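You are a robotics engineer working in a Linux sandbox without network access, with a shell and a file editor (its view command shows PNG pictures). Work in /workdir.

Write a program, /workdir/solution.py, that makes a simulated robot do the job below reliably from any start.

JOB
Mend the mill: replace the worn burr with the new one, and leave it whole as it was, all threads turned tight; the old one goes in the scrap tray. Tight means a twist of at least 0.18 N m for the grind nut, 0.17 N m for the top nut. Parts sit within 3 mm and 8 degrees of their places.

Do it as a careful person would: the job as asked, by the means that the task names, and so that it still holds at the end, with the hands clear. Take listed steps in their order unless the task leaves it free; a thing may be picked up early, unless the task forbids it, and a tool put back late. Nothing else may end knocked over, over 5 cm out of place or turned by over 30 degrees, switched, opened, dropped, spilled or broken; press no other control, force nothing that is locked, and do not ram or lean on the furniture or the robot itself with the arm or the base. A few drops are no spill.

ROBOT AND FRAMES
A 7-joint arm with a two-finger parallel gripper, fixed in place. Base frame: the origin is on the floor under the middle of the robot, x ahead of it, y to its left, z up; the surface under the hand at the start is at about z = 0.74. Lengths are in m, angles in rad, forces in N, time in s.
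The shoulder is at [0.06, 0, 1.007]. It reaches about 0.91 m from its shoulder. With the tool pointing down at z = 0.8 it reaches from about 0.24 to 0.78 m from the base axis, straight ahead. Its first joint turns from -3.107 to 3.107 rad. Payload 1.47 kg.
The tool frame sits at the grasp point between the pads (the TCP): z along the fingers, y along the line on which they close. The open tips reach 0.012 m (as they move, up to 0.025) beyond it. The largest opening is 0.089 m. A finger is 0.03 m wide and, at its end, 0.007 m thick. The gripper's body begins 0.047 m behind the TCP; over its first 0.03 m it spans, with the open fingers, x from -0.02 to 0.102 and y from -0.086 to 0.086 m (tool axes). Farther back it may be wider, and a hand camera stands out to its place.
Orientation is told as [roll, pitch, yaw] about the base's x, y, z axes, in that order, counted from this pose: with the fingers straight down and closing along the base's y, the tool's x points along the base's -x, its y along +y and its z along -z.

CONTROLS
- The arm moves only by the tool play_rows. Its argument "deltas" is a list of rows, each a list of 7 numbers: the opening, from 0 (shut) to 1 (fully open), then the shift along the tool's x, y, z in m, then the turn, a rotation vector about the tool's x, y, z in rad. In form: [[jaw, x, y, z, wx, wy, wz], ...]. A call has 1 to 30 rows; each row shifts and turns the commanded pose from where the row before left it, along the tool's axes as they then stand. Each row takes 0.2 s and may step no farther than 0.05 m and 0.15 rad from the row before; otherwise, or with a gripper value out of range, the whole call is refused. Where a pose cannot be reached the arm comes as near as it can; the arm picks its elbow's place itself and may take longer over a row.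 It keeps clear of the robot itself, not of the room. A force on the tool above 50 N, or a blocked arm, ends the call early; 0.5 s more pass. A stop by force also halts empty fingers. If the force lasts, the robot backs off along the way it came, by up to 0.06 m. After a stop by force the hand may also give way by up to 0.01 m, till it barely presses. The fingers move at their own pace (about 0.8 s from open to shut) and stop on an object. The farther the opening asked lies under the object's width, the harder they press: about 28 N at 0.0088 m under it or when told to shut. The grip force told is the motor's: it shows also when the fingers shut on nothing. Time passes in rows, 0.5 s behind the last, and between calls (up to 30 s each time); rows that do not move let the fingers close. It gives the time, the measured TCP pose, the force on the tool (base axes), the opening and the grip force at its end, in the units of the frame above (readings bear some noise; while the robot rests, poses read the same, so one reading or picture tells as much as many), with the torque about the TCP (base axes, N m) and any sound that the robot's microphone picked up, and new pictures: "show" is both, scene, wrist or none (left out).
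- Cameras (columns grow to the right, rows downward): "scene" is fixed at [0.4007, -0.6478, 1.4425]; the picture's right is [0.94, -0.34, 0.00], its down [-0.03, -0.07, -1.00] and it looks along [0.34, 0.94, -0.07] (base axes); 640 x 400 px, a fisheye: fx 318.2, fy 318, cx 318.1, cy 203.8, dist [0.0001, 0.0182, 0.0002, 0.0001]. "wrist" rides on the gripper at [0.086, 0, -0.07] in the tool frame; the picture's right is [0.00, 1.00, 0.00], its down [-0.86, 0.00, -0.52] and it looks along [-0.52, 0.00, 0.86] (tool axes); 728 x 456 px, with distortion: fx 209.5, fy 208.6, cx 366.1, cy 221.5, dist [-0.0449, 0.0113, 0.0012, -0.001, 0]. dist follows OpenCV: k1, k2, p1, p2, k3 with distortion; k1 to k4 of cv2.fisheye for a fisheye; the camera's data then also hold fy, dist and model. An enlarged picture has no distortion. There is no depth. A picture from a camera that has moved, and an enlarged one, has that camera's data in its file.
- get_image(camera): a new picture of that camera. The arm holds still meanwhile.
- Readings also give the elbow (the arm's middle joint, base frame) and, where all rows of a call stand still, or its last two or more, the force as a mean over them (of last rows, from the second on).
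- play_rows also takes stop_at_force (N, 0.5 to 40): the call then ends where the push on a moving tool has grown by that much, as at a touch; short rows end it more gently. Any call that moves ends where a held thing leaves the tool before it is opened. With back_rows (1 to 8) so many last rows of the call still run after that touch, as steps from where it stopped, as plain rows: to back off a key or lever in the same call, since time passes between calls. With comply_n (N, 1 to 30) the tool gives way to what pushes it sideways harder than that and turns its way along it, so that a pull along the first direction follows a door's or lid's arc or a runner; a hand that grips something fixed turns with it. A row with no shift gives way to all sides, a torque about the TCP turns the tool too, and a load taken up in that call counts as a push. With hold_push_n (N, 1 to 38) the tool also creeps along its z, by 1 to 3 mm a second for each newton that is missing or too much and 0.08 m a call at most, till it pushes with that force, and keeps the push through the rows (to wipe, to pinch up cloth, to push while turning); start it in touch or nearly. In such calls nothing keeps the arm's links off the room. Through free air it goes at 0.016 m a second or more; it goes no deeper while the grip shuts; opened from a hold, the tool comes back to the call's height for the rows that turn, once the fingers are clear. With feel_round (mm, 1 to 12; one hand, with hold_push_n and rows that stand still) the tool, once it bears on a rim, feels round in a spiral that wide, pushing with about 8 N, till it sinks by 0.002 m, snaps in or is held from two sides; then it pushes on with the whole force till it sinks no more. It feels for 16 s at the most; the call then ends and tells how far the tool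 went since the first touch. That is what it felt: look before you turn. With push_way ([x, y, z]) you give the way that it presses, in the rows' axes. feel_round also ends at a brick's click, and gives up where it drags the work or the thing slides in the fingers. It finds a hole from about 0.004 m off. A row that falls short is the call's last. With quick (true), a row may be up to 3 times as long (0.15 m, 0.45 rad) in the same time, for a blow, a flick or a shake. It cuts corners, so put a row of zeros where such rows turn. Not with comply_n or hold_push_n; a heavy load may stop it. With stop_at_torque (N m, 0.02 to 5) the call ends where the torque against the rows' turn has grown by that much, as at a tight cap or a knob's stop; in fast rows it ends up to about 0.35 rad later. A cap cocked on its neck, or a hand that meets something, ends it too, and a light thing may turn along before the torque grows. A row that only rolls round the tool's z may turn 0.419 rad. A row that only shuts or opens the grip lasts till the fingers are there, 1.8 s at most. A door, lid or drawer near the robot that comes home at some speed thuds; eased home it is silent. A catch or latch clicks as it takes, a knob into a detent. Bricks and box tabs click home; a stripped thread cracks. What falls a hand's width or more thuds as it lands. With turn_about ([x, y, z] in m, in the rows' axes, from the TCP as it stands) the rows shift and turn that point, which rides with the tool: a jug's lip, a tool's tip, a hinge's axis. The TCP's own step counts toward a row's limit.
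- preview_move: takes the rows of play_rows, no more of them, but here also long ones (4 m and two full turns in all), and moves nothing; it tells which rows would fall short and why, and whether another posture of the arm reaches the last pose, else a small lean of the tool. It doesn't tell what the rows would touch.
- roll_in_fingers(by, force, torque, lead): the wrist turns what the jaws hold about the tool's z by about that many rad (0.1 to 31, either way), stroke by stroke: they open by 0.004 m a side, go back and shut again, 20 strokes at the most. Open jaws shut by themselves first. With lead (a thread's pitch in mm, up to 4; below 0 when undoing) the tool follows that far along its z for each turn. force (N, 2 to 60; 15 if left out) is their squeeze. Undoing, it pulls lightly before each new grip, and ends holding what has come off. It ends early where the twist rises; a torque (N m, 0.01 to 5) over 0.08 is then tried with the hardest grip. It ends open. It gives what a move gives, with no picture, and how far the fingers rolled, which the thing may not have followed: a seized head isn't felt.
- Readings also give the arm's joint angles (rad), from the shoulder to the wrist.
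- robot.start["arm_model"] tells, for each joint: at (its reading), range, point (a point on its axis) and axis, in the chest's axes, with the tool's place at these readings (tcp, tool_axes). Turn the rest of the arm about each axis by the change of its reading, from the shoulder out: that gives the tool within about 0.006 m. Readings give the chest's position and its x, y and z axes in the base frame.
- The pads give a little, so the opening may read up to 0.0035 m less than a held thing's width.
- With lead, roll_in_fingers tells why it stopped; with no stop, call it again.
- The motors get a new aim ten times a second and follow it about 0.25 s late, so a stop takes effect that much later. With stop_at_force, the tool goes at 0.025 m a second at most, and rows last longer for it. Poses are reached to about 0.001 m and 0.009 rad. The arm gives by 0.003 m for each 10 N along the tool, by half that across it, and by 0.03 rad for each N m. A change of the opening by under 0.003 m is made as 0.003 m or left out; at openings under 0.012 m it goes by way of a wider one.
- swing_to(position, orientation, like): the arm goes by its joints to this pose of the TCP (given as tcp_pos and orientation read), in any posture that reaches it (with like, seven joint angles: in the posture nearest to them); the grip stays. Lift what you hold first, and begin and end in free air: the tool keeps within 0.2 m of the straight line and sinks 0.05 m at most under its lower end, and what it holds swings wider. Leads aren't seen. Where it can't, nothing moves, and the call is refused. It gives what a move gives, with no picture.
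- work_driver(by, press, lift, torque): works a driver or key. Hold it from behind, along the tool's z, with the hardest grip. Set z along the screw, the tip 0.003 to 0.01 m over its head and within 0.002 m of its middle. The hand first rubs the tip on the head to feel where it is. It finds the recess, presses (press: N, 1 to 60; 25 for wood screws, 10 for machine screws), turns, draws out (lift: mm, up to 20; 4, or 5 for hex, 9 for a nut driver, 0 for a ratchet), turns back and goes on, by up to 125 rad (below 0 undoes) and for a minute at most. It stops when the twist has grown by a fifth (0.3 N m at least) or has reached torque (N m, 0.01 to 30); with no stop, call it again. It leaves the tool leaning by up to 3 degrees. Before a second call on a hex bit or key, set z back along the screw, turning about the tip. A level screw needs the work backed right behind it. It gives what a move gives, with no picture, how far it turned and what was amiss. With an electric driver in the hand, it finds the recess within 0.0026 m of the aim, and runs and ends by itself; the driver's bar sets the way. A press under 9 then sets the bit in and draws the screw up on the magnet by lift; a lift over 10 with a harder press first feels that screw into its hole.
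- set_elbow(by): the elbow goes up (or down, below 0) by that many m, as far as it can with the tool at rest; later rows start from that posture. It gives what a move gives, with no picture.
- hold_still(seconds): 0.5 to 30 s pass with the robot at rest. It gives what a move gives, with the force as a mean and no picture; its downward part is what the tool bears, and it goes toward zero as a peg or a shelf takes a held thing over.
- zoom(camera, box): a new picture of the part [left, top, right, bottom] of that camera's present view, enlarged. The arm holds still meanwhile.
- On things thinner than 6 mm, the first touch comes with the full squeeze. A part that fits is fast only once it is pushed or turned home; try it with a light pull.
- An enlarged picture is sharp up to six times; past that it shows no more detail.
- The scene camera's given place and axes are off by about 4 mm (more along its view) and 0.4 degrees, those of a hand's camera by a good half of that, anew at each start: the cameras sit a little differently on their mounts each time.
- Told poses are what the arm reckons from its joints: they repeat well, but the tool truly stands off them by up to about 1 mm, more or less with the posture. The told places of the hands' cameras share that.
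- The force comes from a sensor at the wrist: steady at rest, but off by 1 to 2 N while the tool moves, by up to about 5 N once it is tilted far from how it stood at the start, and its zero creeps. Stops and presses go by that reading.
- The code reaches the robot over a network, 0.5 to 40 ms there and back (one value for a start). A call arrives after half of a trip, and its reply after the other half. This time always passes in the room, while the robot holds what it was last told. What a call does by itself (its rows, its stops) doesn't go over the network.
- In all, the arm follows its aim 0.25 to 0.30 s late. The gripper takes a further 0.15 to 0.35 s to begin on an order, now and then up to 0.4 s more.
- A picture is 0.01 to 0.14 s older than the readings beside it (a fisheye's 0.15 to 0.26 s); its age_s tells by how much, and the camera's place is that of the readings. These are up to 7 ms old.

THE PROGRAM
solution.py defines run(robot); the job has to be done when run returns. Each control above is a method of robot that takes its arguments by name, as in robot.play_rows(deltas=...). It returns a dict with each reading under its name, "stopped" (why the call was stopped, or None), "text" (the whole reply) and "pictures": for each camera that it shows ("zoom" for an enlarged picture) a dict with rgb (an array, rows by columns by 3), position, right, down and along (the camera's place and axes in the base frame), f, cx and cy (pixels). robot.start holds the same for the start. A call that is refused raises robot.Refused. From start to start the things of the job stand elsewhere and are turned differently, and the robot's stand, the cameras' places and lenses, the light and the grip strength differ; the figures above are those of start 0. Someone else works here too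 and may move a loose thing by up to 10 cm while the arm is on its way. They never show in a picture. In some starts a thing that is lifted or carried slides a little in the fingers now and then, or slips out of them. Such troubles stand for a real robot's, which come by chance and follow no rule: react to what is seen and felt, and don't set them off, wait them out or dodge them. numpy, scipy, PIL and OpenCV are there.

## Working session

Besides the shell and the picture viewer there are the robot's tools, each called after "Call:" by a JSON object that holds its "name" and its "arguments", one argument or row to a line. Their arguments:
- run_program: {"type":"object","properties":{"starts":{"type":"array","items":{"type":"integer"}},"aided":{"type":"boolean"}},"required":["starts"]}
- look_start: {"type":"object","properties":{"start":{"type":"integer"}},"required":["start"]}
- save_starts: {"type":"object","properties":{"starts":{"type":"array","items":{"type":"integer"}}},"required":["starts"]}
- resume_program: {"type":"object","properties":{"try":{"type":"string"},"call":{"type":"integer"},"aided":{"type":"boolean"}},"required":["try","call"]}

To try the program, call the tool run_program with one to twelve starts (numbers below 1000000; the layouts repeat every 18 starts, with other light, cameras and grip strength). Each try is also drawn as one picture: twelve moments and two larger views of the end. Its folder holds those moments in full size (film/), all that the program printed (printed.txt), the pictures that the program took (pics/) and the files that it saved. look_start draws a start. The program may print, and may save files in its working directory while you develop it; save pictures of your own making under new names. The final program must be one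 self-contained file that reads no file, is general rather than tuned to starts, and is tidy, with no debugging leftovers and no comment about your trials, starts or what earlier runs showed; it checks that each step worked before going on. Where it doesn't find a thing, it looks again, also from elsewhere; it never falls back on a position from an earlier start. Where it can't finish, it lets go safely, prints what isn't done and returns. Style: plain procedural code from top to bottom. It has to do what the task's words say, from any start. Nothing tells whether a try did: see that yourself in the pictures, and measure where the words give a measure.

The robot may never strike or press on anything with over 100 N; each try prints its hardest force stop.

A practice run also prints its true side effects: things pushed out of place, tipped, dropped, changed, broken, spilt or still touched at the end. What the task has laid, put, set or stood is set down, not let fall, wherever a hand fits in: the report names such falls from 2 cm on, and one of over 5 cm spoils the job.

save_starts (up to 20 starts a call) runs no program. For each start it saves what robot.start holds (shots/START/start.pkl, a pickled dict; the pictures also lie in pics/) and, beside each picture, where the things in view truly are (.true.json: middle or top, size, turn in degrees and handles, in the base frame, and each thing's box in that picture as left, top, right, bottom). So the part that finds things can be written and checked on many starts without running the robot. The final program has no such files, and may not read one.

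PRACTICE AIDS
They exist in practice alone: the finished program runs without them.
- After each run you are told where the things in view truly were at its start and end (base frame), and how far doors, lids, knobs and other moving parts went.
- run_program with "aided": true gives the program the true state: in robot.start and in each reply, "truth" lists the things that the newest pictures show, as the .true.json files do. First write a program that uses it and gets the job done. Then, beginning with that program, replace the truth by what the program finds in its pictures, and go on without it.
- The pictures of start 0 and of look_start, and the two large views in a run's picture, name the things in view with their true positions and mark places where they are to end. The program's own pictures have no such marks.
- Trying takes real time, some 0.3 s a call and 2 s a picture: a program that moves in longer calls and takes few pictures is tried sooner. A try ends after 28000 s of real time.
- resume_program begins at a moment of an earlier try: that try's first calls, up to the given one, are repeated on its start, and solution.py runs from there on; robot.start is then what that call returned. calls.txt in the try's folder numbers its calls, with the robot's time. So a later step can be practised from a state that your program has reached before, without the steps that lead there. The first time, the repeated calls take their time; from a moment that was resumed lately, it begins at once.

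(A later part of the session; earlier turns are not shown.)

Call:
{"name": "run_program", "arguments": {
  "starts": [0,1,2,3],
  "aided": true
}}

```text
start 0: the program ran to its end; ended at 703 s after 483 calls; force stops 0; side effects: none; picture: runs/019_start0/film.png
truly, at the start (base frame, m): new burr middle [0.682, -0.027, 0.757], turned -99.0 degrees; bearing bridge middle [0.635, -0.17, 0.874], turned -90.0 degrees; mill crank middle [0.66, -0.206, 0.917], turned -55.0 degrees; grind nut middle [0.635, -0.17, 0.889], turned -90.0 degrees; top nut middle [0.635, -0.17, 0.92], turned -90.0 degrees; worn burr middle [0.635, -0.17, 0.848], turned -90.0 degrees; mill scrap top [0.665, -0.43, 0.744], turned -90.0 degrees; hand coffee mill middle [0.635, -0.17, 0.831], turned -90.0 degrees
truly, at the end (base frame, m): new burr middle [0.635, -0.17, 0.848], turned 81.0 degrees; bearing bridge middle [0.635, -0.17, 0.874], turned 90.0 degrees; mill crank middle [0.654, -0.21, 0.916], turned -64.0 degrees; grind nut middle [0.635, -0.17, 0.889], turned 80.0 degrees; top nut middle [0.635, -0.17, 0.92], turned 26.0 degrees; worn burr middle [0.663, -0.43, 0.761], turned -36.0 degrees; mill scrap top [0.665, -0.43, 0.744], turned -90.0 degrees; hand coffee mill middle [0.635, -0.17, 0.831], turned -90.0 degrees; coffee mill drawer middle [0.624, -0.17, 0.77], slid to 0.0 (shut 0.0, open 0.06); scrap tray middle [0.665, -0.43, 0.752], turned -90.0 degrees; leaflet middle [0.895, 0.12, 0.873], turned -85.0 degrees
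truly, parts that move: coffee mill drawer slides from 0 (shut) to 60 (open) mm: 0 at the start, 0 to 0 on the way, 0 at the end
crank error -7.257616429046084

start 1: the program ran to its end; ended at 341 s after 231 calls; force stops 0; side effects: none; picture: runs/019_start1/film.png
truly, at the start (base frame, m): new burr middle [0.52, 0.147, 0.757], turned 77.0 degrees; bearing bridge middle [0.635, 0.03, 0.874], turned -90.0 degrees; mill crank middle [0.66, -0.006, 0.917], turned -55.0 degrees; grind nut middle [0.635, 0.03, 0.889], turned -90.0 degrees; top nut middle [0.635, 0.03, 0.92], turned -90.0 degrees; worn burr middle [0.635, 0.03, 0.848], turned -90.0 degrees; mill scrap top [0.665, -0.23, 0.744], turned -90.0 degrees
truly, at the end (base frame, m): new burr middle [0.52, 0.147, 0.757], turned 77.0 degrees; bearing bridge middle [0.635, 0.03, 0.874], turned -90.0 degrees; mill crank middle [0.486, -0.18, 0.758], turned -62.0 degrees; grind nut middle [0.535, 0.29, 0.746], turned -5.0 degrees; top nut middle [0.396, 0.02, 0.749], turned -18.0 degrees; worn burr middle [0.635, 0.03, 0.848], turned -90.0 degrees; mill scrap top [0.665, -0.23, 0.744], turned -90.0 degrees; hand coffee mill middle [0.635, 0.03, 0.831], turned -90.0 degrees; coffee mill drawer middle [0.624, 0.03, 0.77], slid to 0.0 (shut 0.0, open 0.06); scrap tray middle [0.665, -0.23, 0.752], turned -90.0 degrees; leaflet middle [0.79, 0.388, 0.873], turned -104.0 degrees
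truly, parts that move: coffee mill drawer slides from 0 (shut) to 60 (open) mm: 0 at the start, 0 to 0 on the way, 0 at the end
EXC Slipped('the bridge has slipped out of the fingers')

start 2: the program ran to its end; ended at 849 s after 578 calls; force stops 0; side effects: none; picture: runs/019_start2/film.png
truly, at the start (base frame, m): new burr middle [0.613, 0.283, 0.757], turned 37.0 degrees; bearing bridge middle [0.635, 0.08, 0.874], turned -90.0 degrees; mill crank middle [0.66, 0.044, 0.917], turned -55.0 degrees; grind nut middle [0.635, 0.08, 0.889], turned -90.0 degrees; top nut middle [0.635, 0.08, 0.92], turned -90.0 degrees; worn burr middle [0.635, 0.08, 0.848], turned -90.0 degrees; mill scrap top [0.665, -0.18, 0.744], turned -90.0 degrees
truly, at the end (base frame, m): new burr middle [0.635, 0.081, 0.848], turned 97.0 degrees; bearing bridge middle [0.636, 0.08, 0.874], turned -90.0 degrees; mill crank middle [0.654, 0.04, 0.916], turned -64.0 degrees; grind nut middle [0.635, 0.08, 0.889], turned 169.0 degrees; top nut middle [0.635, 0.08, 0.92], turned -131.0 degrees; worn burr middle [0.667, -0.182, 0.761], turned 163.0 degrees; mill scrap top [0.665, -0.18, 0.744], turned -90.0 degrees; hand coffee mill middle [0.635, 0.08, 0.831], turned -90.0 degrees; coffee mill drawer middle [0.624, 0.08, 0.77], slid to 0.0 (shut 0.0, open 0.06); leaflet middle [0.848, 0.308, 0.873], turned -91.0 degrees; scrap tray middle [0.665, -0.18, 0.752], turned -90.0 degrees
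truly, parts that move: coffee mill drawer slides from 0 (shut) to 60 (open) mm: 0 at the start, 0 to 0 on the way, 0 at the end
crank error -9.27738231007552

start 3: the program ran to its end; ended at 695 s after 483 calls; force stops 0; side effects: none; picture: runs/019_start3/film.png
truly, at the start (base frame, m): new burr middle [0.587, 0.193, 0.757], turned -77.0 degrees; bearing bridge middle [0.635, 0.03, 0.874], turned -90.0 degrees; mill crank middle [0.66, -0.006, 0.917], turned -55.0 degrees; grind nut middle [0.635, 0.03, 0.889], turned -90.0 degrees; top nut middle [0.635, 0.03, 0.92], turned -90.0 degrees; worn burr middle [0.635, 0.03, 0.848], turned -90.0 degrees; mill scrap top [0.665, -0.23, 0.744], turned -90.0 degrees; hand coffee mill middle [0.635, 0.03, 0.831], turned -90.0 degrees
truly, at the end (base frame, m): new burr middle [0.635, 0.03, 0.848], turned -62.0 degrees; bearing bridge middle [0.635, 0.03, 0.874], turned -90.0 degrees; mill crank middle [0.653, -0.01, 0.916], turned -66.0 degrees; grind nut middle [0.635, 0.03, 0.889], turned 79.0 degrees; top nut middle [0.635, 0.03, 0.92], turned -79.0 degrees; worn burr middle [0.666, -0.233, 0.761], turned 159.0 degrees; mill scrap top [0.666, -0.23, 0.744], turned -90.0 degrees; hand coffee mill middle [0.635, 0.03, 0.831], turned -90.0 degrees; coffee mill drawer middle [0.624, 0.03, 0.77], slid to 0.0 (shut 0.0, open 0.06); scrap tray middle [0.666, -0.23, 0.752], turned -90.0 degrees; leaflet middle [0.81, 0.353, 0.873], turned -105.0 degrees
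truly, parts that move: coffee mill drawer slides from 0 (shut) to 60 (open) mm: 0 at the start, 0 to 0 on the way, 0 at the end
crank error -10.640557923540934
```

```bash
cd /workdir; cut -c1-220 runs/019_start0/log.txt
```

```text
   0.0 c0    > find_mill 
   3.3 c2     = match light v1 -> (<0.6355,-0.1687,0.8650 y0.0 t0.0>,1.34)
   3.3 c3    > study_mill 
   8.3 c6     = match light v3 -> (<0.6352,-0.1709,0.8650 y0.0 t0.0>,1.344)
  12.2 c10    = match light v5 -> (<0.6372,-0.1705,0.8650 y0.0 t0.0>,1.22)
  16.1 c14    = match light v7 -> (<0.6374,-0.1686,0.8650 y0.0 t0.0>,1.265)
  20.0 c18    = match light v9 -> (<0.6349,-0.1698,0.8650 y0.0 t0.0>,1.344)
  20.0 c19     = match pale v10 -> (<0.6351,-0.1702,0.8650 y90.0 t0.0>,2.768)
  20.0 c19    = measure_mill_yaw ..,.. -> None <0.6351,-0.1702,0.8650 y89.9 t0.0>
  20.0 c19     = match brown v10 -> (<0.6351,-0.1702,0.8990 y-54.0 t0.0>,1.695)
  20.0 c19    = crank_angle .. -> -2.529 deg -55.0 sup [0.72 0.88 0.48 0.32] v10 truth [0.6348, -0.17] z0.899 y-55.0 t0 (v10)
  20.0 c19   = match red v10 -> (<0.6651,-0.4342,0.7400 y96.3 t0.0>,0.7371)
  20.0 c19   = match grey v10 -> (<0.6831,-0.0262,0.7400 y0.0 t0.0>,0.6668)
  20.0 c19   > search new burr
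  25.6 c22    = match grey v11 -> (<0.6811,-0.0262,0.7400 y0.0 t0.0>,0.7185)
  25.6 c23    = sight new burr -> <0.6817,-0.0276,0.7405 y0.0 t0.0> sup 0.94 v12 truth [0.682, -0.027] z0.74 y-99.0 t0 (v12)
  25.6 c23   > take_off top nut
  25.6 c23    > grip_on_shaft top nut,-2.338
  31.1 c26       = match pale v13 -> (<0.6351,-0.1702,0.8650 y89.9 t0.0>,2.962)
  31.1 c26      = measure_mill_yaw ..,.. -> None <0.6351,-0.1702,0.8650 y89.9 t0.0>
  31.1 c26     = measure_mill  -> 4.253e-05 <0.6351,-0.1702,0.8650 y89.9 t0.0> sup [0.85] v13 truth [0.635, -0.17] z0.74 y-90.0 t0 (v13)
  31.1 c27     = sight top nut -> <0.6352,-0.1703,0.9113 y-133.9 t0.3> sup 0.83 v14 truth [0.635, -0.17] z0.911 y-90.0 t0 (v14)
  32.4 c29     = measure_mill  -> 0.001078 <0.6361,-0.1707,0.8650 y89.9 t0.0> sup [0.73] v15 truth [0.635, -0.17] z0.74 y-90.0 t0 (v15)
  36.5 c33       = sight top nut -> <0.6353,-0.1706,0.9109 y-134.0 t0.2> sup 0.94 v16 truth [0.635, -0.17] z0.911 y-90.0 t0 (v16)
  36.5 c33      = measure_grip top nut -> True grip <0.0005,-0.0005,0.0262 y-0.0 t0.2>
  36.5 c33     = close_on top nut,<0.0000,0.0000,0.0260 y0.0 t0.0> -> True
  36.5 c33    > unscrew top nut
  39.4 c35      = sight top nut -> <0.6346,-0.1707,0.9115 y100.8 t0.2> sup 0.93 v17 truth [0.635, -0.17] z0.911 y145.0 t0 (v17)
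  39.4 c35     = measure_grip top nut -> True grip <-0.0002,-0.0008,0.0263 y0.0 t0.2>
  48.4 c40      = sight top nut -> <0.6345,-0.1705,0.9122 y100.7 t0.3> sup 0.89 v18 truth [0.635, -0.17] z0.912 y20.0 t0 (v18)
  48.4 c40     = measure_grip top nut -> True grip <-0.0003,-0.0008,0.0259 y-0.0 t0.4>
  57.2 c45      = sight top nut -> <0.6347,-0.1706,0.9130 y101.0 t0.2> sup 0.89 v19 truth [0.635, -0.17] z0.913 y-105.0 t0 (v19)
  57.2 c45     = measure_grip top nut -> True grip <-0.0007,-0.0006,0.0258 y-0.0 t0.4>
  66.1 c50      = sight top nut -> <0.6346,-0.1707,0.9136 y101.3 t0.3> sup 0.90 v20 truth [0.635, -0.17] z0.913 y130.0 t0 (v20)
  66.1 c50     = measure_grip top nut -> True grip <-0.0003,-0.0006,0.0261 y-0.0 t0.3>
  74.6 c55      = sight top nut -> <0.6344,-0.1705,0.9143 y101.0 t0.2> sup 0.93 v21 truth [0.635, -0.17] z0.914 y4.0 t0 (v21)
  74.6 c55     = measure_grip top nut -> True grip <0.0005,-0.0009,0.0259 y-0.0 t0.4>
  83.3 c60      = sight top nut -> <0.6346,-0.1704,0.9149 y101.1 t0.3> sup 0.94 v22 truth [0.635, -0.17] z0.914 y-122.0 t0 (v22)
  83.3 c60     = measure_grip top nut -> True grip <0.0003,-0.0005,0.0261 y-0.0 t0.4>
  91.8 c65      = sight top nut -> <0.6345,-0.1707,0.9155 y101.0 t0.2> sup 0.89 v23 truth [0.635, -0.17] z0.915 y113.0 t0 (v23)
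  91.8 c65     = measure_grip top nut -> True grip <0.0002,-0.0006,0.0265 y-0.0 t0.4>
  94.2 c67     = comes_free  -> False F [-4.0, 1.3, 0.4]
 102.3 c72      = sight top nut -> <0.6347,-0.1706,0.9164 y101.3 t0.2> sup 0.93 v24 truth [0.635, -0.17] z0.916 y-11.0 t0 (v24)
 102.3 c72     = measure_grip top nut -> True grip <-0.0002,-0.0006,0.0254 y-0.0 t0.3>
 104.7 c74     = comes_free  -> False F [-4.9, 1.9, -0.1]
 113.4 c79      = sight top nut -> <0.6346,-0.1707,0.9167 y101.5 t0.3> sup 0.93 v25 truth [0.635, -0.17] z0.916 y-135.0 t0 (v25)
 113.4 c79     = measure_grip top nut -> True grip <-0.0006,-0.0004,0.0260 y0.0 t0.5>
 115.8 c81     = comes_free  -> False F [-4.6, 1.0, 0.2]
 124.5 c86      = sight top nut -> <0.6350,-0.1706,0.9172 y101.6 t0.3> sup 0.96 v26 truth [0.635, -0.17] z0.917 y100.0 t0 (v26)
 124.5 c86     = measure_grip top nut -> True grip <-0.0000,-0.0005,0.0259 y0.0 t0.2>
 126.2 c87     = comes_free  -> True F [-2.3, 1.6, -1.1]
 127.4 c88    = lift_off top nut -> True
 127.4 c88   > park top nut
 127.4 c88    = free_spot top nut -> [0.3961, -0.1807]
 132.1 c91     = sight top nut -> <0.3956,-0.1818,0.9395 y-28.1 t0.3> sup 0.99 v27 truth [0.396, -0.182] z0.939 y-30.0 t0 (v27)
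 132.1 c91    = measure_grip top nut -> True grip <-0.0003,-0.0001,0.0262 y-0.0 t0.2>
 139.4 c96   > take_off crank
 144.3 c100    = match brown v28 -> (<0.6361,-0.1707,0.8990 y-62.1 t0.0>,2)
 144.3 c100   = crank_angle .. -> -2.646 deg -61.7 sup [0.72] v28 truth [0.6357, -0.1705] z0.891 y-61.0 t5 (v28)
 144.3 c100   > grip_on_shaft crank,-1.077
 146.7 c103      = match pale v29 -> (<0.6350,-0.1701,0.8650 y89.9 t0.0>,2.673)
 146.7 c103     = measure_mill_yaw ..,.. -> None <0.6350,-0.1701,0.8650 y89.8 t0.0>
 146.7 c103    = measure_mill  -> 0.001252 <0.6350,-0.1701,0.8650 y89.8 t0.0> sup [0.88] v29 truth [0.635, -0.17] z0.74 y-90.0 t0 (v29)
 146.7 c104    = sight crank -> <0.6345,-0.1691,0.8985 y-61.1 t6.4> sup 0.63 v30 truth [0.6357, -0.1705] z0.891 y-61.0 t5 (v30)
 147.9 c106    = measure_mill  -> 0.0004049 <0.6354,-0.1701,0.8650 y89.8 t0.0> sup [0.78] v31 truth [0.635, -0.17] z0.74 y-90.0 t0 (v31)
 152.1 c110      = sight crank -> <0.6341,-0.1680,0.8984 y-61.0 t6.5> sup 0.72 v32 truth [0.6357, -0.1705] z0.891 y-61.0 t5 (v32)
 152.1 c110     = measure_grip crank -> True grip <-0.0027,0.0000,0.0255 y-0.7 t6.5>
 152.1 c110    = close_on crank,<0.0000,0.0000,0.0255 y0.0 t0.0> -> True
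 154.5 c111   = lift_off crank -> True
 154.5 c111  > park crank
 154.5 c111   = free_spot crank -> [0.4654, -0.3401]
 157.3 c114    = sight crank -> <0.4650,-0.3398,0.9394 y-60.9 t0.4> sup 0.86 v33 truth [0.4657, -0.3405] z0.941 y-61.0 t2 (v33)
 157.3 c114   = measure_grip crank -> True grip <-0.0027,0.0003,0.0260 y-0.7 t6.9>
 164.5 c119  > take_off grind nut
 164.5 c119   > grip_on_shaft grind nut,-2.337
 169.8 c123      = match pale v34 -> (<0.6353,-0.1702,0.8650 y89.8 t0.0>,2.996)
 169.8 c123     = measure_mill_yaw ..,.. -> None <0.6353,-0.1702,0.8650 y89.9 t0.0>
 169.8 c123    = measure_mill  -> 0.0001343 <0.6353,-0.1702,0.8650 y89.9 t0.0> sup [0.86] v34 truth [0.635, -0.17] z0.74 y-90.0 t0 (v34)
 169.8 c124    = sight grind nut -> <0.6350,-0.1705,0.8840 y-133.9 t0.9> sup 0.58 v35 truth [0.635, -0.17] z0.883 y-90.0 t0 (v35)
 171.1 c126    = measure_mill  -> 0.000958 <0.6362,-0.1705,0.8650 y89.9 t0.0> sup [0.87] v36 truth [0.635, -0.17] z0.74 y-90.0 t0 (v36)
 176.0 c130      = sight grind nut -> <0.6355,-0.1703,0.8828 y-133.8 t0.2> sup 0.62 v37 truth [0.635, -0.17] z0.883 y-90.0 t0 (v37)
 176.0 c130     = measure_grip grind nut -> True grip <0.0007,-0.0003,0.0257 y-0.0 t0.2>
 176.0 c130    = close_on grind nut,<0.0000,0.0000,0.0255 y0.0 t0.0> -> True
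 176.0 c130   > unscrew grind nut
 178.9 c132     = sight grind nut -> <0.6347,-0.1707,0.8842 y101.0 t0.2> sup 0.66 v38 truth [0.635, -0.17] z0.884 y145.0 t0 (v38)
 178.9 c132    = measure_grip grind nut -> True grip <0.0001,-0.0005,0.0250 y0.0 t0.2>
 188.0 c137     = sight grind nut -> <0.6347,-0.1710,0.8852 y100.9 t0.2> sup 0.71 v39 truth [0.635, -0.17] z0.885 y20.0 t0 (v39)
 188.0 c137    = measure_grip grind nut -> True grip <-0.0003,-0.0004,0.0257 y-0.0 t0.2>
 196.9 c142     = sight grind nut -> <0.6348,-0.1709,0.8858 y100.7 t0.2> sup 0.73 v40 truth [0.635, -0.17] z0.886 y-105.0 t0 (v40)
 196.9 c142    = measure_grip grind nut -> True grip <0.0000,-0.0008,0.0257 y0.0 t0.1>
 205.9 c147     = sight grind nut -> <0.6348,-0.1710,0.8870 y101.2 t0.2> sup 0.77 v41 truth [0.635, -0.17] z0.887 y130.0 t0 (v41)
 205.9 c147    = measure_grip grind nut -> True grip <-0.0000,-0.0005,0.0257 y-0.0 t0.4>
 214.6 c152     = sight grind nut -> <0.6349,-0.1711,0.8881 y101.0 t0.2> sup 0.75 v42 truth [0.635, -0.17] z0.888 y5.0 t0 (v42)
 214.6 c152    = measure_grip grind nut -> True grip <-0.0008,-0.0003,0.0254 y-0.0 t0.1>
 224.2 c157     = sight grind nut -> <0.6351,-0.1709,0.8890 y101.1 t0.1> sup 0.57 v43 truth [0.635, -0.17] z0.889 y-122.0 t0 (v43)
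 224.2 c157    = measure_grip grind nut -> True grip <-0.0004,-0.0000,0.0256 y-0.0 t0.1>
 233.7 c162     = sight grind nut -> <0.6346,-0.1707,0.8899 y101.1 t0.1> sup 0.70 v44 truth [0.635, -0.17] z0.89 y114.0 t0 (v44)
 233.7 c162    = measure_grip grind nut -> True grip <-0.0003,-0.0008,0.0255 y0.0 t0.2>
 236.1 c164    = comes_free  -> False F [-5.1, 1.5, 0.0]
 244.7 c169     = sight grind nut -> <0.6348,-0.1711,0.8907 y101.3 t0.1> sup 0.66 v45 truth [0.635, -0.17] z0.891 y-11.0 t0 (v45)
 244.7 c169    = measure_grip grind nut -> True grip <-0.0006,-0.0003,0.0261 y-0.0 t0.2>
 247.1 c171    = comes_free  -> False F [-4.0, 1.2, 0.8]
 255.7 c176     = sight grind nut -> <0.6350,-0.1709,0.8919 y101.1 t0.1> sup 0.74 v46 truth [0.635, -0.17] z0.892 y-136.0 t0 (v46)
 255.7 c176    = measure_grip grind nut -> True grip <-0.0002,-0.0004,0.0252 y-0.0 t0.1>
 258.1 c178    = comes_free  -> False F [-5.1, 1.4, 0.0]
 266.8 c183     = sight grind nut -> <0.6351,-0.1711,0.8927 y101.1 t0.5> sup 0.72 v47 truth [0.635, -0.17] z0.892 y99.0 t0 (v47)
 266.8 c183    = measure_grip grind nut -> True grip <-0.0002,-0.0007,0.0251 y0.0 t0.3>
 268.4 c184    = comes_free  -> True F [-0.9, -0.1, -0.6]
 270.6 c185   = lift_off grind nut -> True
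 270.6 c185  > park grind nut
 270.6 c185   = free_spot grind nut -> [0.4662, -0.0005]
 274.7 c188    = sight grind nut -> <0.4666,-0.0015,0.9397 y-0.2 t0.2> sup 0.85 v48 truth [0.467, -0.001] z0.94 y-2.0 t0 (v48)
 274.7 c188   = measure_grip grind nut -> True grip <-0.0002,0.0000,0.0255 y0.0 t0.2>
 281.9 c193  > take_off bridge
 281.9 c193   > grip_on_shaft bridge,4.711
 288.1 c197      = match pale v49 -> (<0.6351,-0.1701,0.8650 y89.9 t0.0>,2.716)
 288.1 c197     = measure_mill_yaw ..,.. -> None <0.6351,-0.1701,0.8650 y89.9 t0.0>
 288.1 c197    = measure_mill  -> 0.001188 <0.6351,-0.1701,0.8650 y89.9 t0.0> sup [0.88] v49 truth [0.635, -0.17] z0.74 y-90.0 t0 (v49)
 288.1 c198    = sight bridge -> <0.6351,-0.1706,0.8659 y-90.1 t0.5> sup 0.60 v50 truth [0.635, -0.17] z0.865 y-90.0 t0 (v50)
 289.4 c200    = measure_mill  -> 0.0007973 <0.6358,-0.1704,0.8650 y89.9 t0.0> sup [0.82] v51 truth [0.635, -0.17] z0.74 y-90.0 t0 (v51)
 295.1 c204      = sight bridge -> <0.6362,-0.1706,0.8656 y-90.1 t0.3> sup 0.64 v52 truth [0.636, -0.17] z0.865 y-90.0 t0 (v52)
 295.1 c204     = measure_grip bridge -> True grip <0.0004,-0.0006,0.0249 y0.0 t0.3>
 295.1 c204    = close_on bridge,<0.0000,0.0000,0.0255 y0.0 t0.0> -> True
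 298.9 c205   = lift_off bridge -> True
 298.9 c205  > park bridge
 298.9 c205   = free_spot bridge -> [0.5858, 0.0796]
 301.6 c208    = sight bridge -> <0.5856,0.0788,0.9393 y-90.3 t0.2> sup 0.89 v53 truth [0.585, 0.08] z0.939 y-90.0 t0 (v53)
 301.6 c208   = measure_grip bridge -> True grip <0.0003,-0.0003,0.0249 y0.1 t0.1>
 310.4 c213  > take_off worn burr
 310.4 c213   > grip_on_shaft worn burr,4.71
 314.9 c217      = match pale v54 -> (<0.6354,-0.1699,0.8650 y89.9 t0.0>,1.77)
 314.9 c217     = measure_mill_yaw ..,.. -> None <0.6354,-0.1699,0.8650 y89.9 t0.0>
 314.9 c217    = measure_mill  -> 0.000674 <0.6354,-0.1699,0.8650 y89.9 t0.0> sup [0.94] v54 truth [0.635, -0.17] z0.74 y-90.0 t0 (v54)
 314.9 c218    = sight worn burr -> <0.6354,-0.1699,0.8320 y-90.1 t0.6> sup 0.68 v55 truth [0.635, -0.17] z0.831 y-90.0 t0 (v55)
 316.1 c220    = measure_mill  -> 0.0002847 <0.6356,-0.1699,0.8650 y89.9 t0.0> sup [0.95] v56 truth [0.635, -0.17] z0.74 y-90.0 t0 (v56)
 322.2 c224      = sight worn burr -> <0.6357,-0.1702,0.8314 y-90.1 t0.0> sup 0.62 v57 truth [0.635, -0.17] z0.831 y-90.0 t0 (v57)
 322.2 c224     = measure_grip worn burr -> True grip <0.0000,-0.0005,0.0485 y0.0 t0.2>
 322.2 c224    = close_on worn burr,<0.0000,0.0000,0.0490 y0.0 t0.0> -> True
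 327.4 c225   = lift_off worn burr -> True
 327.4 c225  > scrap worn burr
 327.4 c225   > search scrap tray
 330.4 c228    = match red v58 -> (<0.6671,-0.4322,0.7400 y92.2 t0.0>,0.7437)
 331.3 c230    = sight worn burr -> <0.6786,-0.4407,0.9422 y-35.6 t17.4> sup 0.90 v59 truth [0.675, -0.438] z0.937 y-35.0 t17 (v59)
 331.3 c230   = measure_grip worn burr -> True grip <-0.0001,-0.0003,0.0489 y0.0 t0.4>
 345.4 c239  > refit new burr
 345.4 c239   > pick_up new burr
 345.4 c239    > search new burr
 349.2 c242     = match grey v61 -> (<0.6817,-0.0256,0.7400 y0.0 t0.0>,0.7554)
 349.2 c243     = sight new burr -> <0.6819,-0.0274,0.7404 y-0.0 t0.0> sup 0.97 v62 truth [0.682, -0.027] z0.74 y-99.0 t0 (v62)
 349.2 c243    = choose_grip new burr -> (1.571,5.551e-16)
 356.1 c248    = sight new burr -> <0.6827,-0.0274,0.7419 y90.0 t0.3> sup 0.92 v63 truth [0.682, -0.027] z0.74 y-99.0 t0 (v63)
 359.6 c251    = sight new burr -> <0.6814,-0.0270,0.7403 y90.0 t0.4> sup 0.97 v64 truth [0.682, -0.027] z0.74 y-99.0 t0 (v64)
 361.3 c253      = sight new burr -> <0.6823,-0.0272,0.7402 y90.0 t0.2> sup 0.75 v65 truth [0.683, -0.027] z0.74 y-99.0 t0 (v65)
 361.3 c253     = measure_grip new burr -> True grip <0.0002,-0.0007,0.0490 y-0.0 t0.2>
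 361.3 c253    = close_on new burr,<0.0000,0.0000,0.0490 y0.0 t0.0> -> True
 363.1 c254   > put_on new burr,4.71
 369.8 c257    = measure_mill  -> 0.000341 <0.6354,-0.1701,0.8650 y89.9 t0.0> sup [0.84] v66 truth [0.635, -0.17] z0.74 y-90.0 t0 (v66)
 369.8 c258     = sight new burr -> <0.6348,-0.1703,0.9404 y-90.1 t0.2> sup 0.76 v67 truth [0.635, -0.17] z0.94 y81.0 t0 (v67)
 369.8 c258    = measure_grip new burr -> True grip <0.0009,-0.0004,0.0486 y0.0 t0.2>
 378.4 c263   = sight new burr -> <0.6356,-0.1701,0.8315 y-89.9 t0.2> sup 0.68 v68 truth [0.635, -0.17] z0.831 y81.0 t0 (v68)
 378.4 c263  > refit bridge
 378.4 c263   > pick_up bridge
 378.4 c263    > search bridge
 384.0 c267     = match grey v69 -> (<0.5862,0.0793,0.7400 y88.2 t0.0>,0.9148)
 384.0 c268     = sight bridge -> <0.5856,0.0793,0.7402 y89.8 t0.2> sup 0.94 v70 truth [0.586, 0.08] z0.74 y-90.0 t0 (v70)
 384.0 c268    = choose_grip bridge -> (3.142,5.551e-16)
 390.5 c273    = sight bridge -> <0.5856,0.0792,0.7396 y89.8 t0.4> sup 0.89 v71 truth [0.586, 0.08] z0.74 y-90.0 t0 (v71)
 393.8 c276    = sight bridge -> <0.5850,0.0796,0.7405 y89.8 t0.3> sup 0.88 v72 truth [0.586, 0.08] z0.74 y-90.0 t0 (v72)
 395.6 c278      = sight bridge -> <0.5848,0.0791,0.7403 y89.5 t0.2> sup 0.91 v73 truth [0.585, 0.08] z0.74 y-90.0 t0 (v73)
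 395.6 c278     = measure_grip bridge -> True grip <-0.0001,-0.0004,0.0253 y0.2 t0.1>
 395.6 c278    = close_on bridge,<0.0000,0.0000,0.0255 y0.0 t0.0> -> True
 397.4 c279   > put_on bridge,4.71
 404.1 c282    = measure_mill  -> 0.000247 <0.6352,-0.1703,0.8650 y89.9 t0.0> sup [0.69] v74 truth [0.635, -0.17] z0.74 y-90.0 t0 (v74)
 404.1 c283     = sight bridge -> <0.6347,-0.1711,0.9398 y-90.0 t0.1> sup 0.93 v75 truth [0.634, -0.17] z0.939 y90.0 t0 (v75)
 404.1 c283    = measure_grip bridge -> True grip <0.0009,-0.0002,0.0252 y0.1 t0.2>
 411.2 c288   = sight bridge -> <0.6349,-0.1707,0.8653 y-90.4 t0.3> sup 0.65 v76 truth [0.635, -0.17] z0.865 y90.0 t0 (v76)
 411.2 c288  > refit grind nut
 411.2 c288   > pick_up grind nut
 411.2 c288    > search grind nut
 416.6 c292     = match brass v77 -> (<0.4659,0.0001,0.7400 y0.0 t0.0>,0.9914)
 416.6 c293     = sight grind nut -> <0.4664,-0.0010,0.7404 y0.0 t0.0> sup 1.00 v78 truth [0.466, 0.0] z0.74 y-2.0 t0 (v78)
 416.6 c293    = choose_grip grind nut -> (0,5.551e-16)
 421.3 c298    = sight grind nut -> <0.4655,0.0002,0.7393 y0.0 t0.4> sup 0.90 v79 truth [0.466, 0.0] z0.74 y-2.0 t0 (v79)
 424.6 c301    = sight grind nut -> <0.4661,0.0001,0.7394 y-0.0 t0.2> sup 0.90 v80 truth [0.466, 0.0] z0.74 y-2.0 t0 (v80)
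 426.8 c303      = sight grind nut -> <0.4663,0.0002,0.7402 y0.0 t0.3> sup 0.89 v81 truth [0.466, 0.0] z0.74 y-2.0 t0 (v81)
 426.8 c303     = measure_grip grind nut -> True grip <0.0009,-0.0002,0.0251 y-0.0 t0.3>
 426.8 c303    = close_on grind nut,<0.0000,0.0000,0.0255 y0.0 t0.0> -> True
 428.4 c304   > put_on grind nut,1.762
 432.9 c307    = measure_mill  -> 0.0003685 <0.6348,-0.1702,0.8650 y89.9 t0.0> sup [0.78] v82 truth [0.635, -0.17] z0.74 y-90.0 t0 (v82)
 432.9 c308     = sight grind nut -> <0.6347,-0.1705,0.9392 y100.6 t0.2> sup 0.89 v83 truth [0.635, -0.17] z0.939 y99.0 t0 (v83)
 432.9 c308    = measure_grip grind nut -> True grip <0.0007,-0.0006,0.0253 y0.0 t0.2>
 437.2 c310   > screw_on grind nut
 443.8 c312     = sight grind nut -> <0.6356,-0.1703,0.8912 y-134.0 t0.0> sup 0.71 v84 truth [0.635, -0.17] z0.891 y-136.0 t0 (v84)
 443.8 c312    = measure_grip grind nut -> True grip <0.0009,-0.0007,0.0250 y-0.0 t0.5>
 453.6 c317     = sight grind nut -> <0.6358,-0.1702,0.8900 y-134.1 t0.4> sup 0.71 v85 truth [0.635, -0.17] z0.89 y-11.0 t0 (v85)
 453.6 c317    = measure_grip grind nut -> True grip <0.0001,-0.0004,0.0261 y0.0 t0.1>
 462.9 c322     = sight grind nut -> <0.6356,-0.1701,0.8888 y-134.2 t0.4> sup 0.59 v86 truth [0.635, -0.17] z0.889 y114.0 t0 (v86)
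 462.9 c322    = measure_grip grind nut -> True grip <0.0001,-0.0005,0.0258 y0.0 t0.2>
 472.4 c327     = sight grind nut -> <0.6357,-0.1702,0.8880 y-134.1 t0.2> sup 0.64 v87 truth [0.635, -0.17] z0.888 y-121.0 t0 (v87)
 472.4 c327    = measure_grip grind nut -> True grip <-0.0003,-0.0005,0.0255 y0.0 t0.4>
 481.5 c332     = sight grind nut -> <0.6356,-0.1702,0.8870 y-134.0 t0.1> sup 0.69 v88 truth [0.635, -0.17] z0.887 y3.0 t0 (v88)
 481.5 c332    = measure_grip grind nut -> True grip <-0.0008,-0.0002,0.0257 y0.0 t0.2>
 490.5 c337     = sight grind nut -> <0.6357,-0.1699,0.8859 y-134.2 t0.5> sup 0.74 v89 truth [0.635, -0.17] z0.886 y128.0 t0 (v89)
 490.5 c337    = measure_grip grind nut -> True grip <-0.0006,-0.0002,0.0258 y0.0 t0.6>
 499.6 c342     = sight grind nut -> <0.6356,-0.1702,0.8851 y-134.0 t0.3> sup 0.64 v90 truth [0.635, -0.17] z0.885 y-107.0 t0 (v90)
 499.6 c342    = measure_grip grind nut -> True grip <-0.0005,-0.0004,0.0246 y0.0 t0.3>
 508.5 c347     = sight grind nut -> <0.6356,-0.1705,0.8846 y-133.9 t0.2> sup 0.64 v91 truth [0.635, -0.17] z0.884 y18.0 t0 (v91)
 508.5 c347    = measure_grip grind nut -> True grip <0.0004,-0.0004,0.0249 y-0.0 t0.6>
 519.8 c352     = sight grind nut -> <0.6358,-0.1702,0.8829 y-133.8 t0.2> sup 0.70 v92 truth [0.635, -0.17] z0.883 y144.0 t0 (v92)
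 519.8 c352    = measure_grip grind nut -> True grip <-0.0004,-0.0004,0.0261 y-0.0 t0.0>
 527.5 c356    > tighten grind nut
 535.3 c364   = sight grind nut -> <0.6348,-0.1706,0.8834 y64.3 t0.5> sup 0.60 v93 truth [0.635, -0.17] z0.883 y80.0 t0 (v93)
 535.3 c364  > refit crank,-2.529
 535.3 c364   > pick_up crank
 535.3 c364    > search crank
 540.8 c368     = match grey v94 -> (<0.4654,-0.3405,0.7400 y-59.2 t0.0>,0.9988)
 540.8 c369     = sight crank -> <0.4652,-0.3402,0.7413 y-60.7 t0.3> sup 0.79 v95 truth [0.4647, -0.3395] z0.739 y-61.0 t1 (v95)
 540.8 c369    = choose_grip crank -> (0,5.551e-16)
 545.8 c374    = sight crank -> <0.4652,-0.3394,0.7401 y-60.9 t0.5> sup 0.78 v96 truth [0.4647, -0.3395] z0.739 y-61.0 t1 (v96)
 549.2 c377    = sight crank -> <0.4655,-0.3398,0.7410 y-59.8 t0.7> sup 0.80 v97 truth [0.4647, -0.3395] z0.739 y-61.0 t1 (v97)
 551.3 c379      = sight crank -> <0.4645,-0.3380,0.7390 y-61.3 t2.1> sup 0.74 v98 truth [0.4647, -0.3395] z0.739 y-61.0 t1 (v98)
 551.3 c379     = measure_grip crank -> True grip <-0.0018,-0.0001,0.0265 y0.4 t2.1>
 551.3 c379    = close_on crank,<0.0000,0.0000,0.0255 y0.0 t0.0> -> True
 553.0 c380   > put_on crank,-0.9605
 556.4 c383    = measure_mill  -> 0.001124 <0.6350,-0.1691,0.8650 y89.9 t0.0> sup [0.65] v99 truth [0.635, -0.17] z0.74 y-90.0 t0 (v99)
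 556.4 c384     = sight crank -> <0.6350,-0.1697,0.9394 y-55.2 t0.6> sup 0.78 v100 truth [0.6358, -0.171] z0.941 y-55.0 t1 (v100)
 556.4 c384    = measure_grip crank -> True grip <-0.0020,-0.0004,0.0267 y0.5 t2.7>
 563.1 c390   = sight crank -> <0.6342,-0.1691,0.8982 y-55.9 t5.5> sup 0.51 v101 truth [0.6354, -0.1705] z0.891 y-56.0 t5 (v101)
 563.1 c390  > refit top nut
 563.1 c390   > pick_up top nut
 563.1 c390    > search top nut
 567.0 c394     = match brass v102 -> (<0.4003,-0.1813,0.7400 y0.0 t0.0>,0.7495)
 567.0 c395     = sight top nut -> <0.3964,-0.1821,0.7411 y-0.0 t0.0> sup 1.00 v103 truth [0.397, -0.181] z0.74 y-30.0 t0 (v103)
 567.0 c395    = choose_grip top nut -> (5.76,5.551e-16)
 572.1 c400    = sight top nut -> <0.3967,-0.1813,0.7402 y-30.0 t0.4> sup 0.94 v104 truth [0.397, -0.181] z0.74 y-30.0 t0 (v104)
 575.3 c403    = sight top nut -> <0.3965,-0.1813,0.7403 y-30.0 t0.3> sup 0.97 v105 truth [0.397, -0.181] z0.74 y-30.0 t0 (v105)
 576.9 c405      = sight top nut -> <0.3964,-0.1812,0.7402 y-29.9 t0.2> sup 0.94 v106 truth [0.397, -0.181] z0.74 y-30.0 t0 (v106)
 576.9 c405     = measure_grip top nut -> True grip <-0.0005,-0.0001,0.0258 y-0.0 t0.2>
 576.9 c405    = close_on top nut,<0.0000,0.0000,0.0260 y0.0 t0.0> -> True
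 578.6 c406   > put_on top nut,1.764
 583.9 c409    = measure_mill  -> 0.001472 <0.6356,-0.1705,0.8650 y89.9 t0.0> sup [0.74] v107 truth [0.635, -0.17] z0.74 y-90.0 t0 (v107)
 583.9 c410     = sight top nut -> <0.6346,-0.1697,0.9396 y100.8 t0.2> sup 0.94 v108 truth [0.635, -0.169] z0.939 y101.0 t0 (v108)
 583.9 c410    = measure_grip top nut -> True grip <-0.0004,-0.0008,0.0262 y-0.0 t0.3>
 588.7 c414    = lift_off top nut -> True
 590.2 c417    = measure_mill  -> 0.0006075 <0.6350,-0.1706,0.8650 y89.9 t0.0> sup [0.72] v109 truth [0.635, -0.17] z0.74 y-90.0 t0 (v109)
 590.2 c418     = sight top nut -> <0.6358,-0.1701,0.9405 y101.0 t0.1> sup 0.97 v110 truth [0.636, -0.17] z0.94 y101.0 t0 (v110)
 590.2 c418    = measure_grip top nut -> True grip <-0.0004,-0.0005,0.0258 y-0.0 t0.3>
 592.8 c420   > screw_on top nut
 599.4 c422     = sight top nut -> <0.6353,-0.1707,0.9164 y-134.1 t0.3> sup 0.81 v111 truth [0.635, -0.17] z0.916 y-134.0 t0 (v111)
 599.4 c422    = measure_grip top nut -> True grip <0.0001,-0.0005,0.0258 y-0.0 t0.5>
 608.9 c427     = sight top nut -> <0.6354,-0.1707,0.9158 y-134.0 t0.2> sup 0.90 v112 truth [0.635, -0.17] z0.915 y-9.0 t0 (v112)
 608.9 c427    = measure_grip top nut -> True grip <-0.0001,-0.0007,0.0267 y0.0 t0.2>
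 617.7 c432     = sight top nut -> <0.6354,-0.1704,0.9149 y-134.2 t0.1> sup 0.92 v113 truth [0.635, -0.17] z0.915 y116.0 t0 (v113)
 617.7 c432    = measure_grip top nut -> True grip <0.0002,-0.0003,0.0263 y-0.0 t0.3>
 626.2 c437     = sight top nut -> <0.6355,-0.1705,0.9144 y-133.9 t0.1> sup 0.94 v114 truth [0.635, -0.17] z0.914 y-119.0 t0 (v114)
 626.2 c437    = measure_grip top nut -> True grip <0.0011,-0.0006,0.0256 y-0.0 t0.3>
 634.9 c442     = sight top nut -> <0.6352,-0.1704,0.9139 y-134.0 t0.4> sup 0.92 v115 truth [0.635, -0.17] z0.913 y5.0 t0 (v115)
 634.9 c442    = measure_grip top nut -> True grip <0.0012,-0.0003,0.0262 y-0.0 t0.5>
 644.1 c447     = sight top nut -> <0.6354,-0.1706,0.9129 y-133.9 t0.2> sup 0.92 v116 truth [0.635, -0.17] z0.913 y130.0 t0 (v116)
 644.1 c447    = measure_grip top nut -> True grip <0.0006,-0.0004,0.0266 y-0.0 t0.3>
 655.5 c452     = sight top nut -> <0.6353,-0.1704,0.9122 y-134.1 t0.3> sup 0.93 v117 truth [0.635, -0.17] z0.912 y-106.0 t0 (v117)
 655.5 c452    = measure_grip top nut -> True grip <0.0008,-0.0002,0.0265 y-0.0 t0.4>
 666.7 c457     = sight top nut -> <0.6351,-0.1706,0.9115 y-134.2 t0.2> sup 0.93 v118 truth [0.635, -0.17] z0.911 y19.0 t0 (v118)
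 666.7 c457    = measure_grip top nut -> True grip <0.0004,-0.0003,0.0265 y0.0 t0.4>
 677.5 c462     = sight top nut -> <0.6353,-0.1703,0.9110 y-134.0 t0.2> sup 0.92 v119 truth [0.635, -0.17] z0.911 y145.0 t0 (v119)
 677.5 c462    = measure_grip top nut -> True grip <0.0004,-0.0002,0.0259 y-0.0 t0.4>
 686.0 c466    > tighten top nut
 697.8 c479   = sight top nut -> <0.6348,-0.1705,0.9106 y35.3 t0.4> sup 0.97 v120 truth [0.635, -0.17] z0.91 y26.0 t0 (v120)
 702.9 c483   = match brown v121 -> (<0.6350,-0.1706,0.8990 y-63.2 t0.0>,2)
 702.9 c483  = crank_angle .. -> -2.656 deg -62.3 sup [0.4] v121 truth [0.6347, -0.1705] z0.898 y-64.0 t0 (v121)
 702.9 c483  END mill truth [0.635, -0.17] z0.74 y-90.0 t0 (v121) crank truth [0.6347, -0.1705] z0.898 y-64.0 t0 (v121) top nut truth [0.635, -0.17] z0.91 y26.0 t0 (v121) grind nut truth [0.635, -0.17] z0.883 y80.0 t0 (v
```

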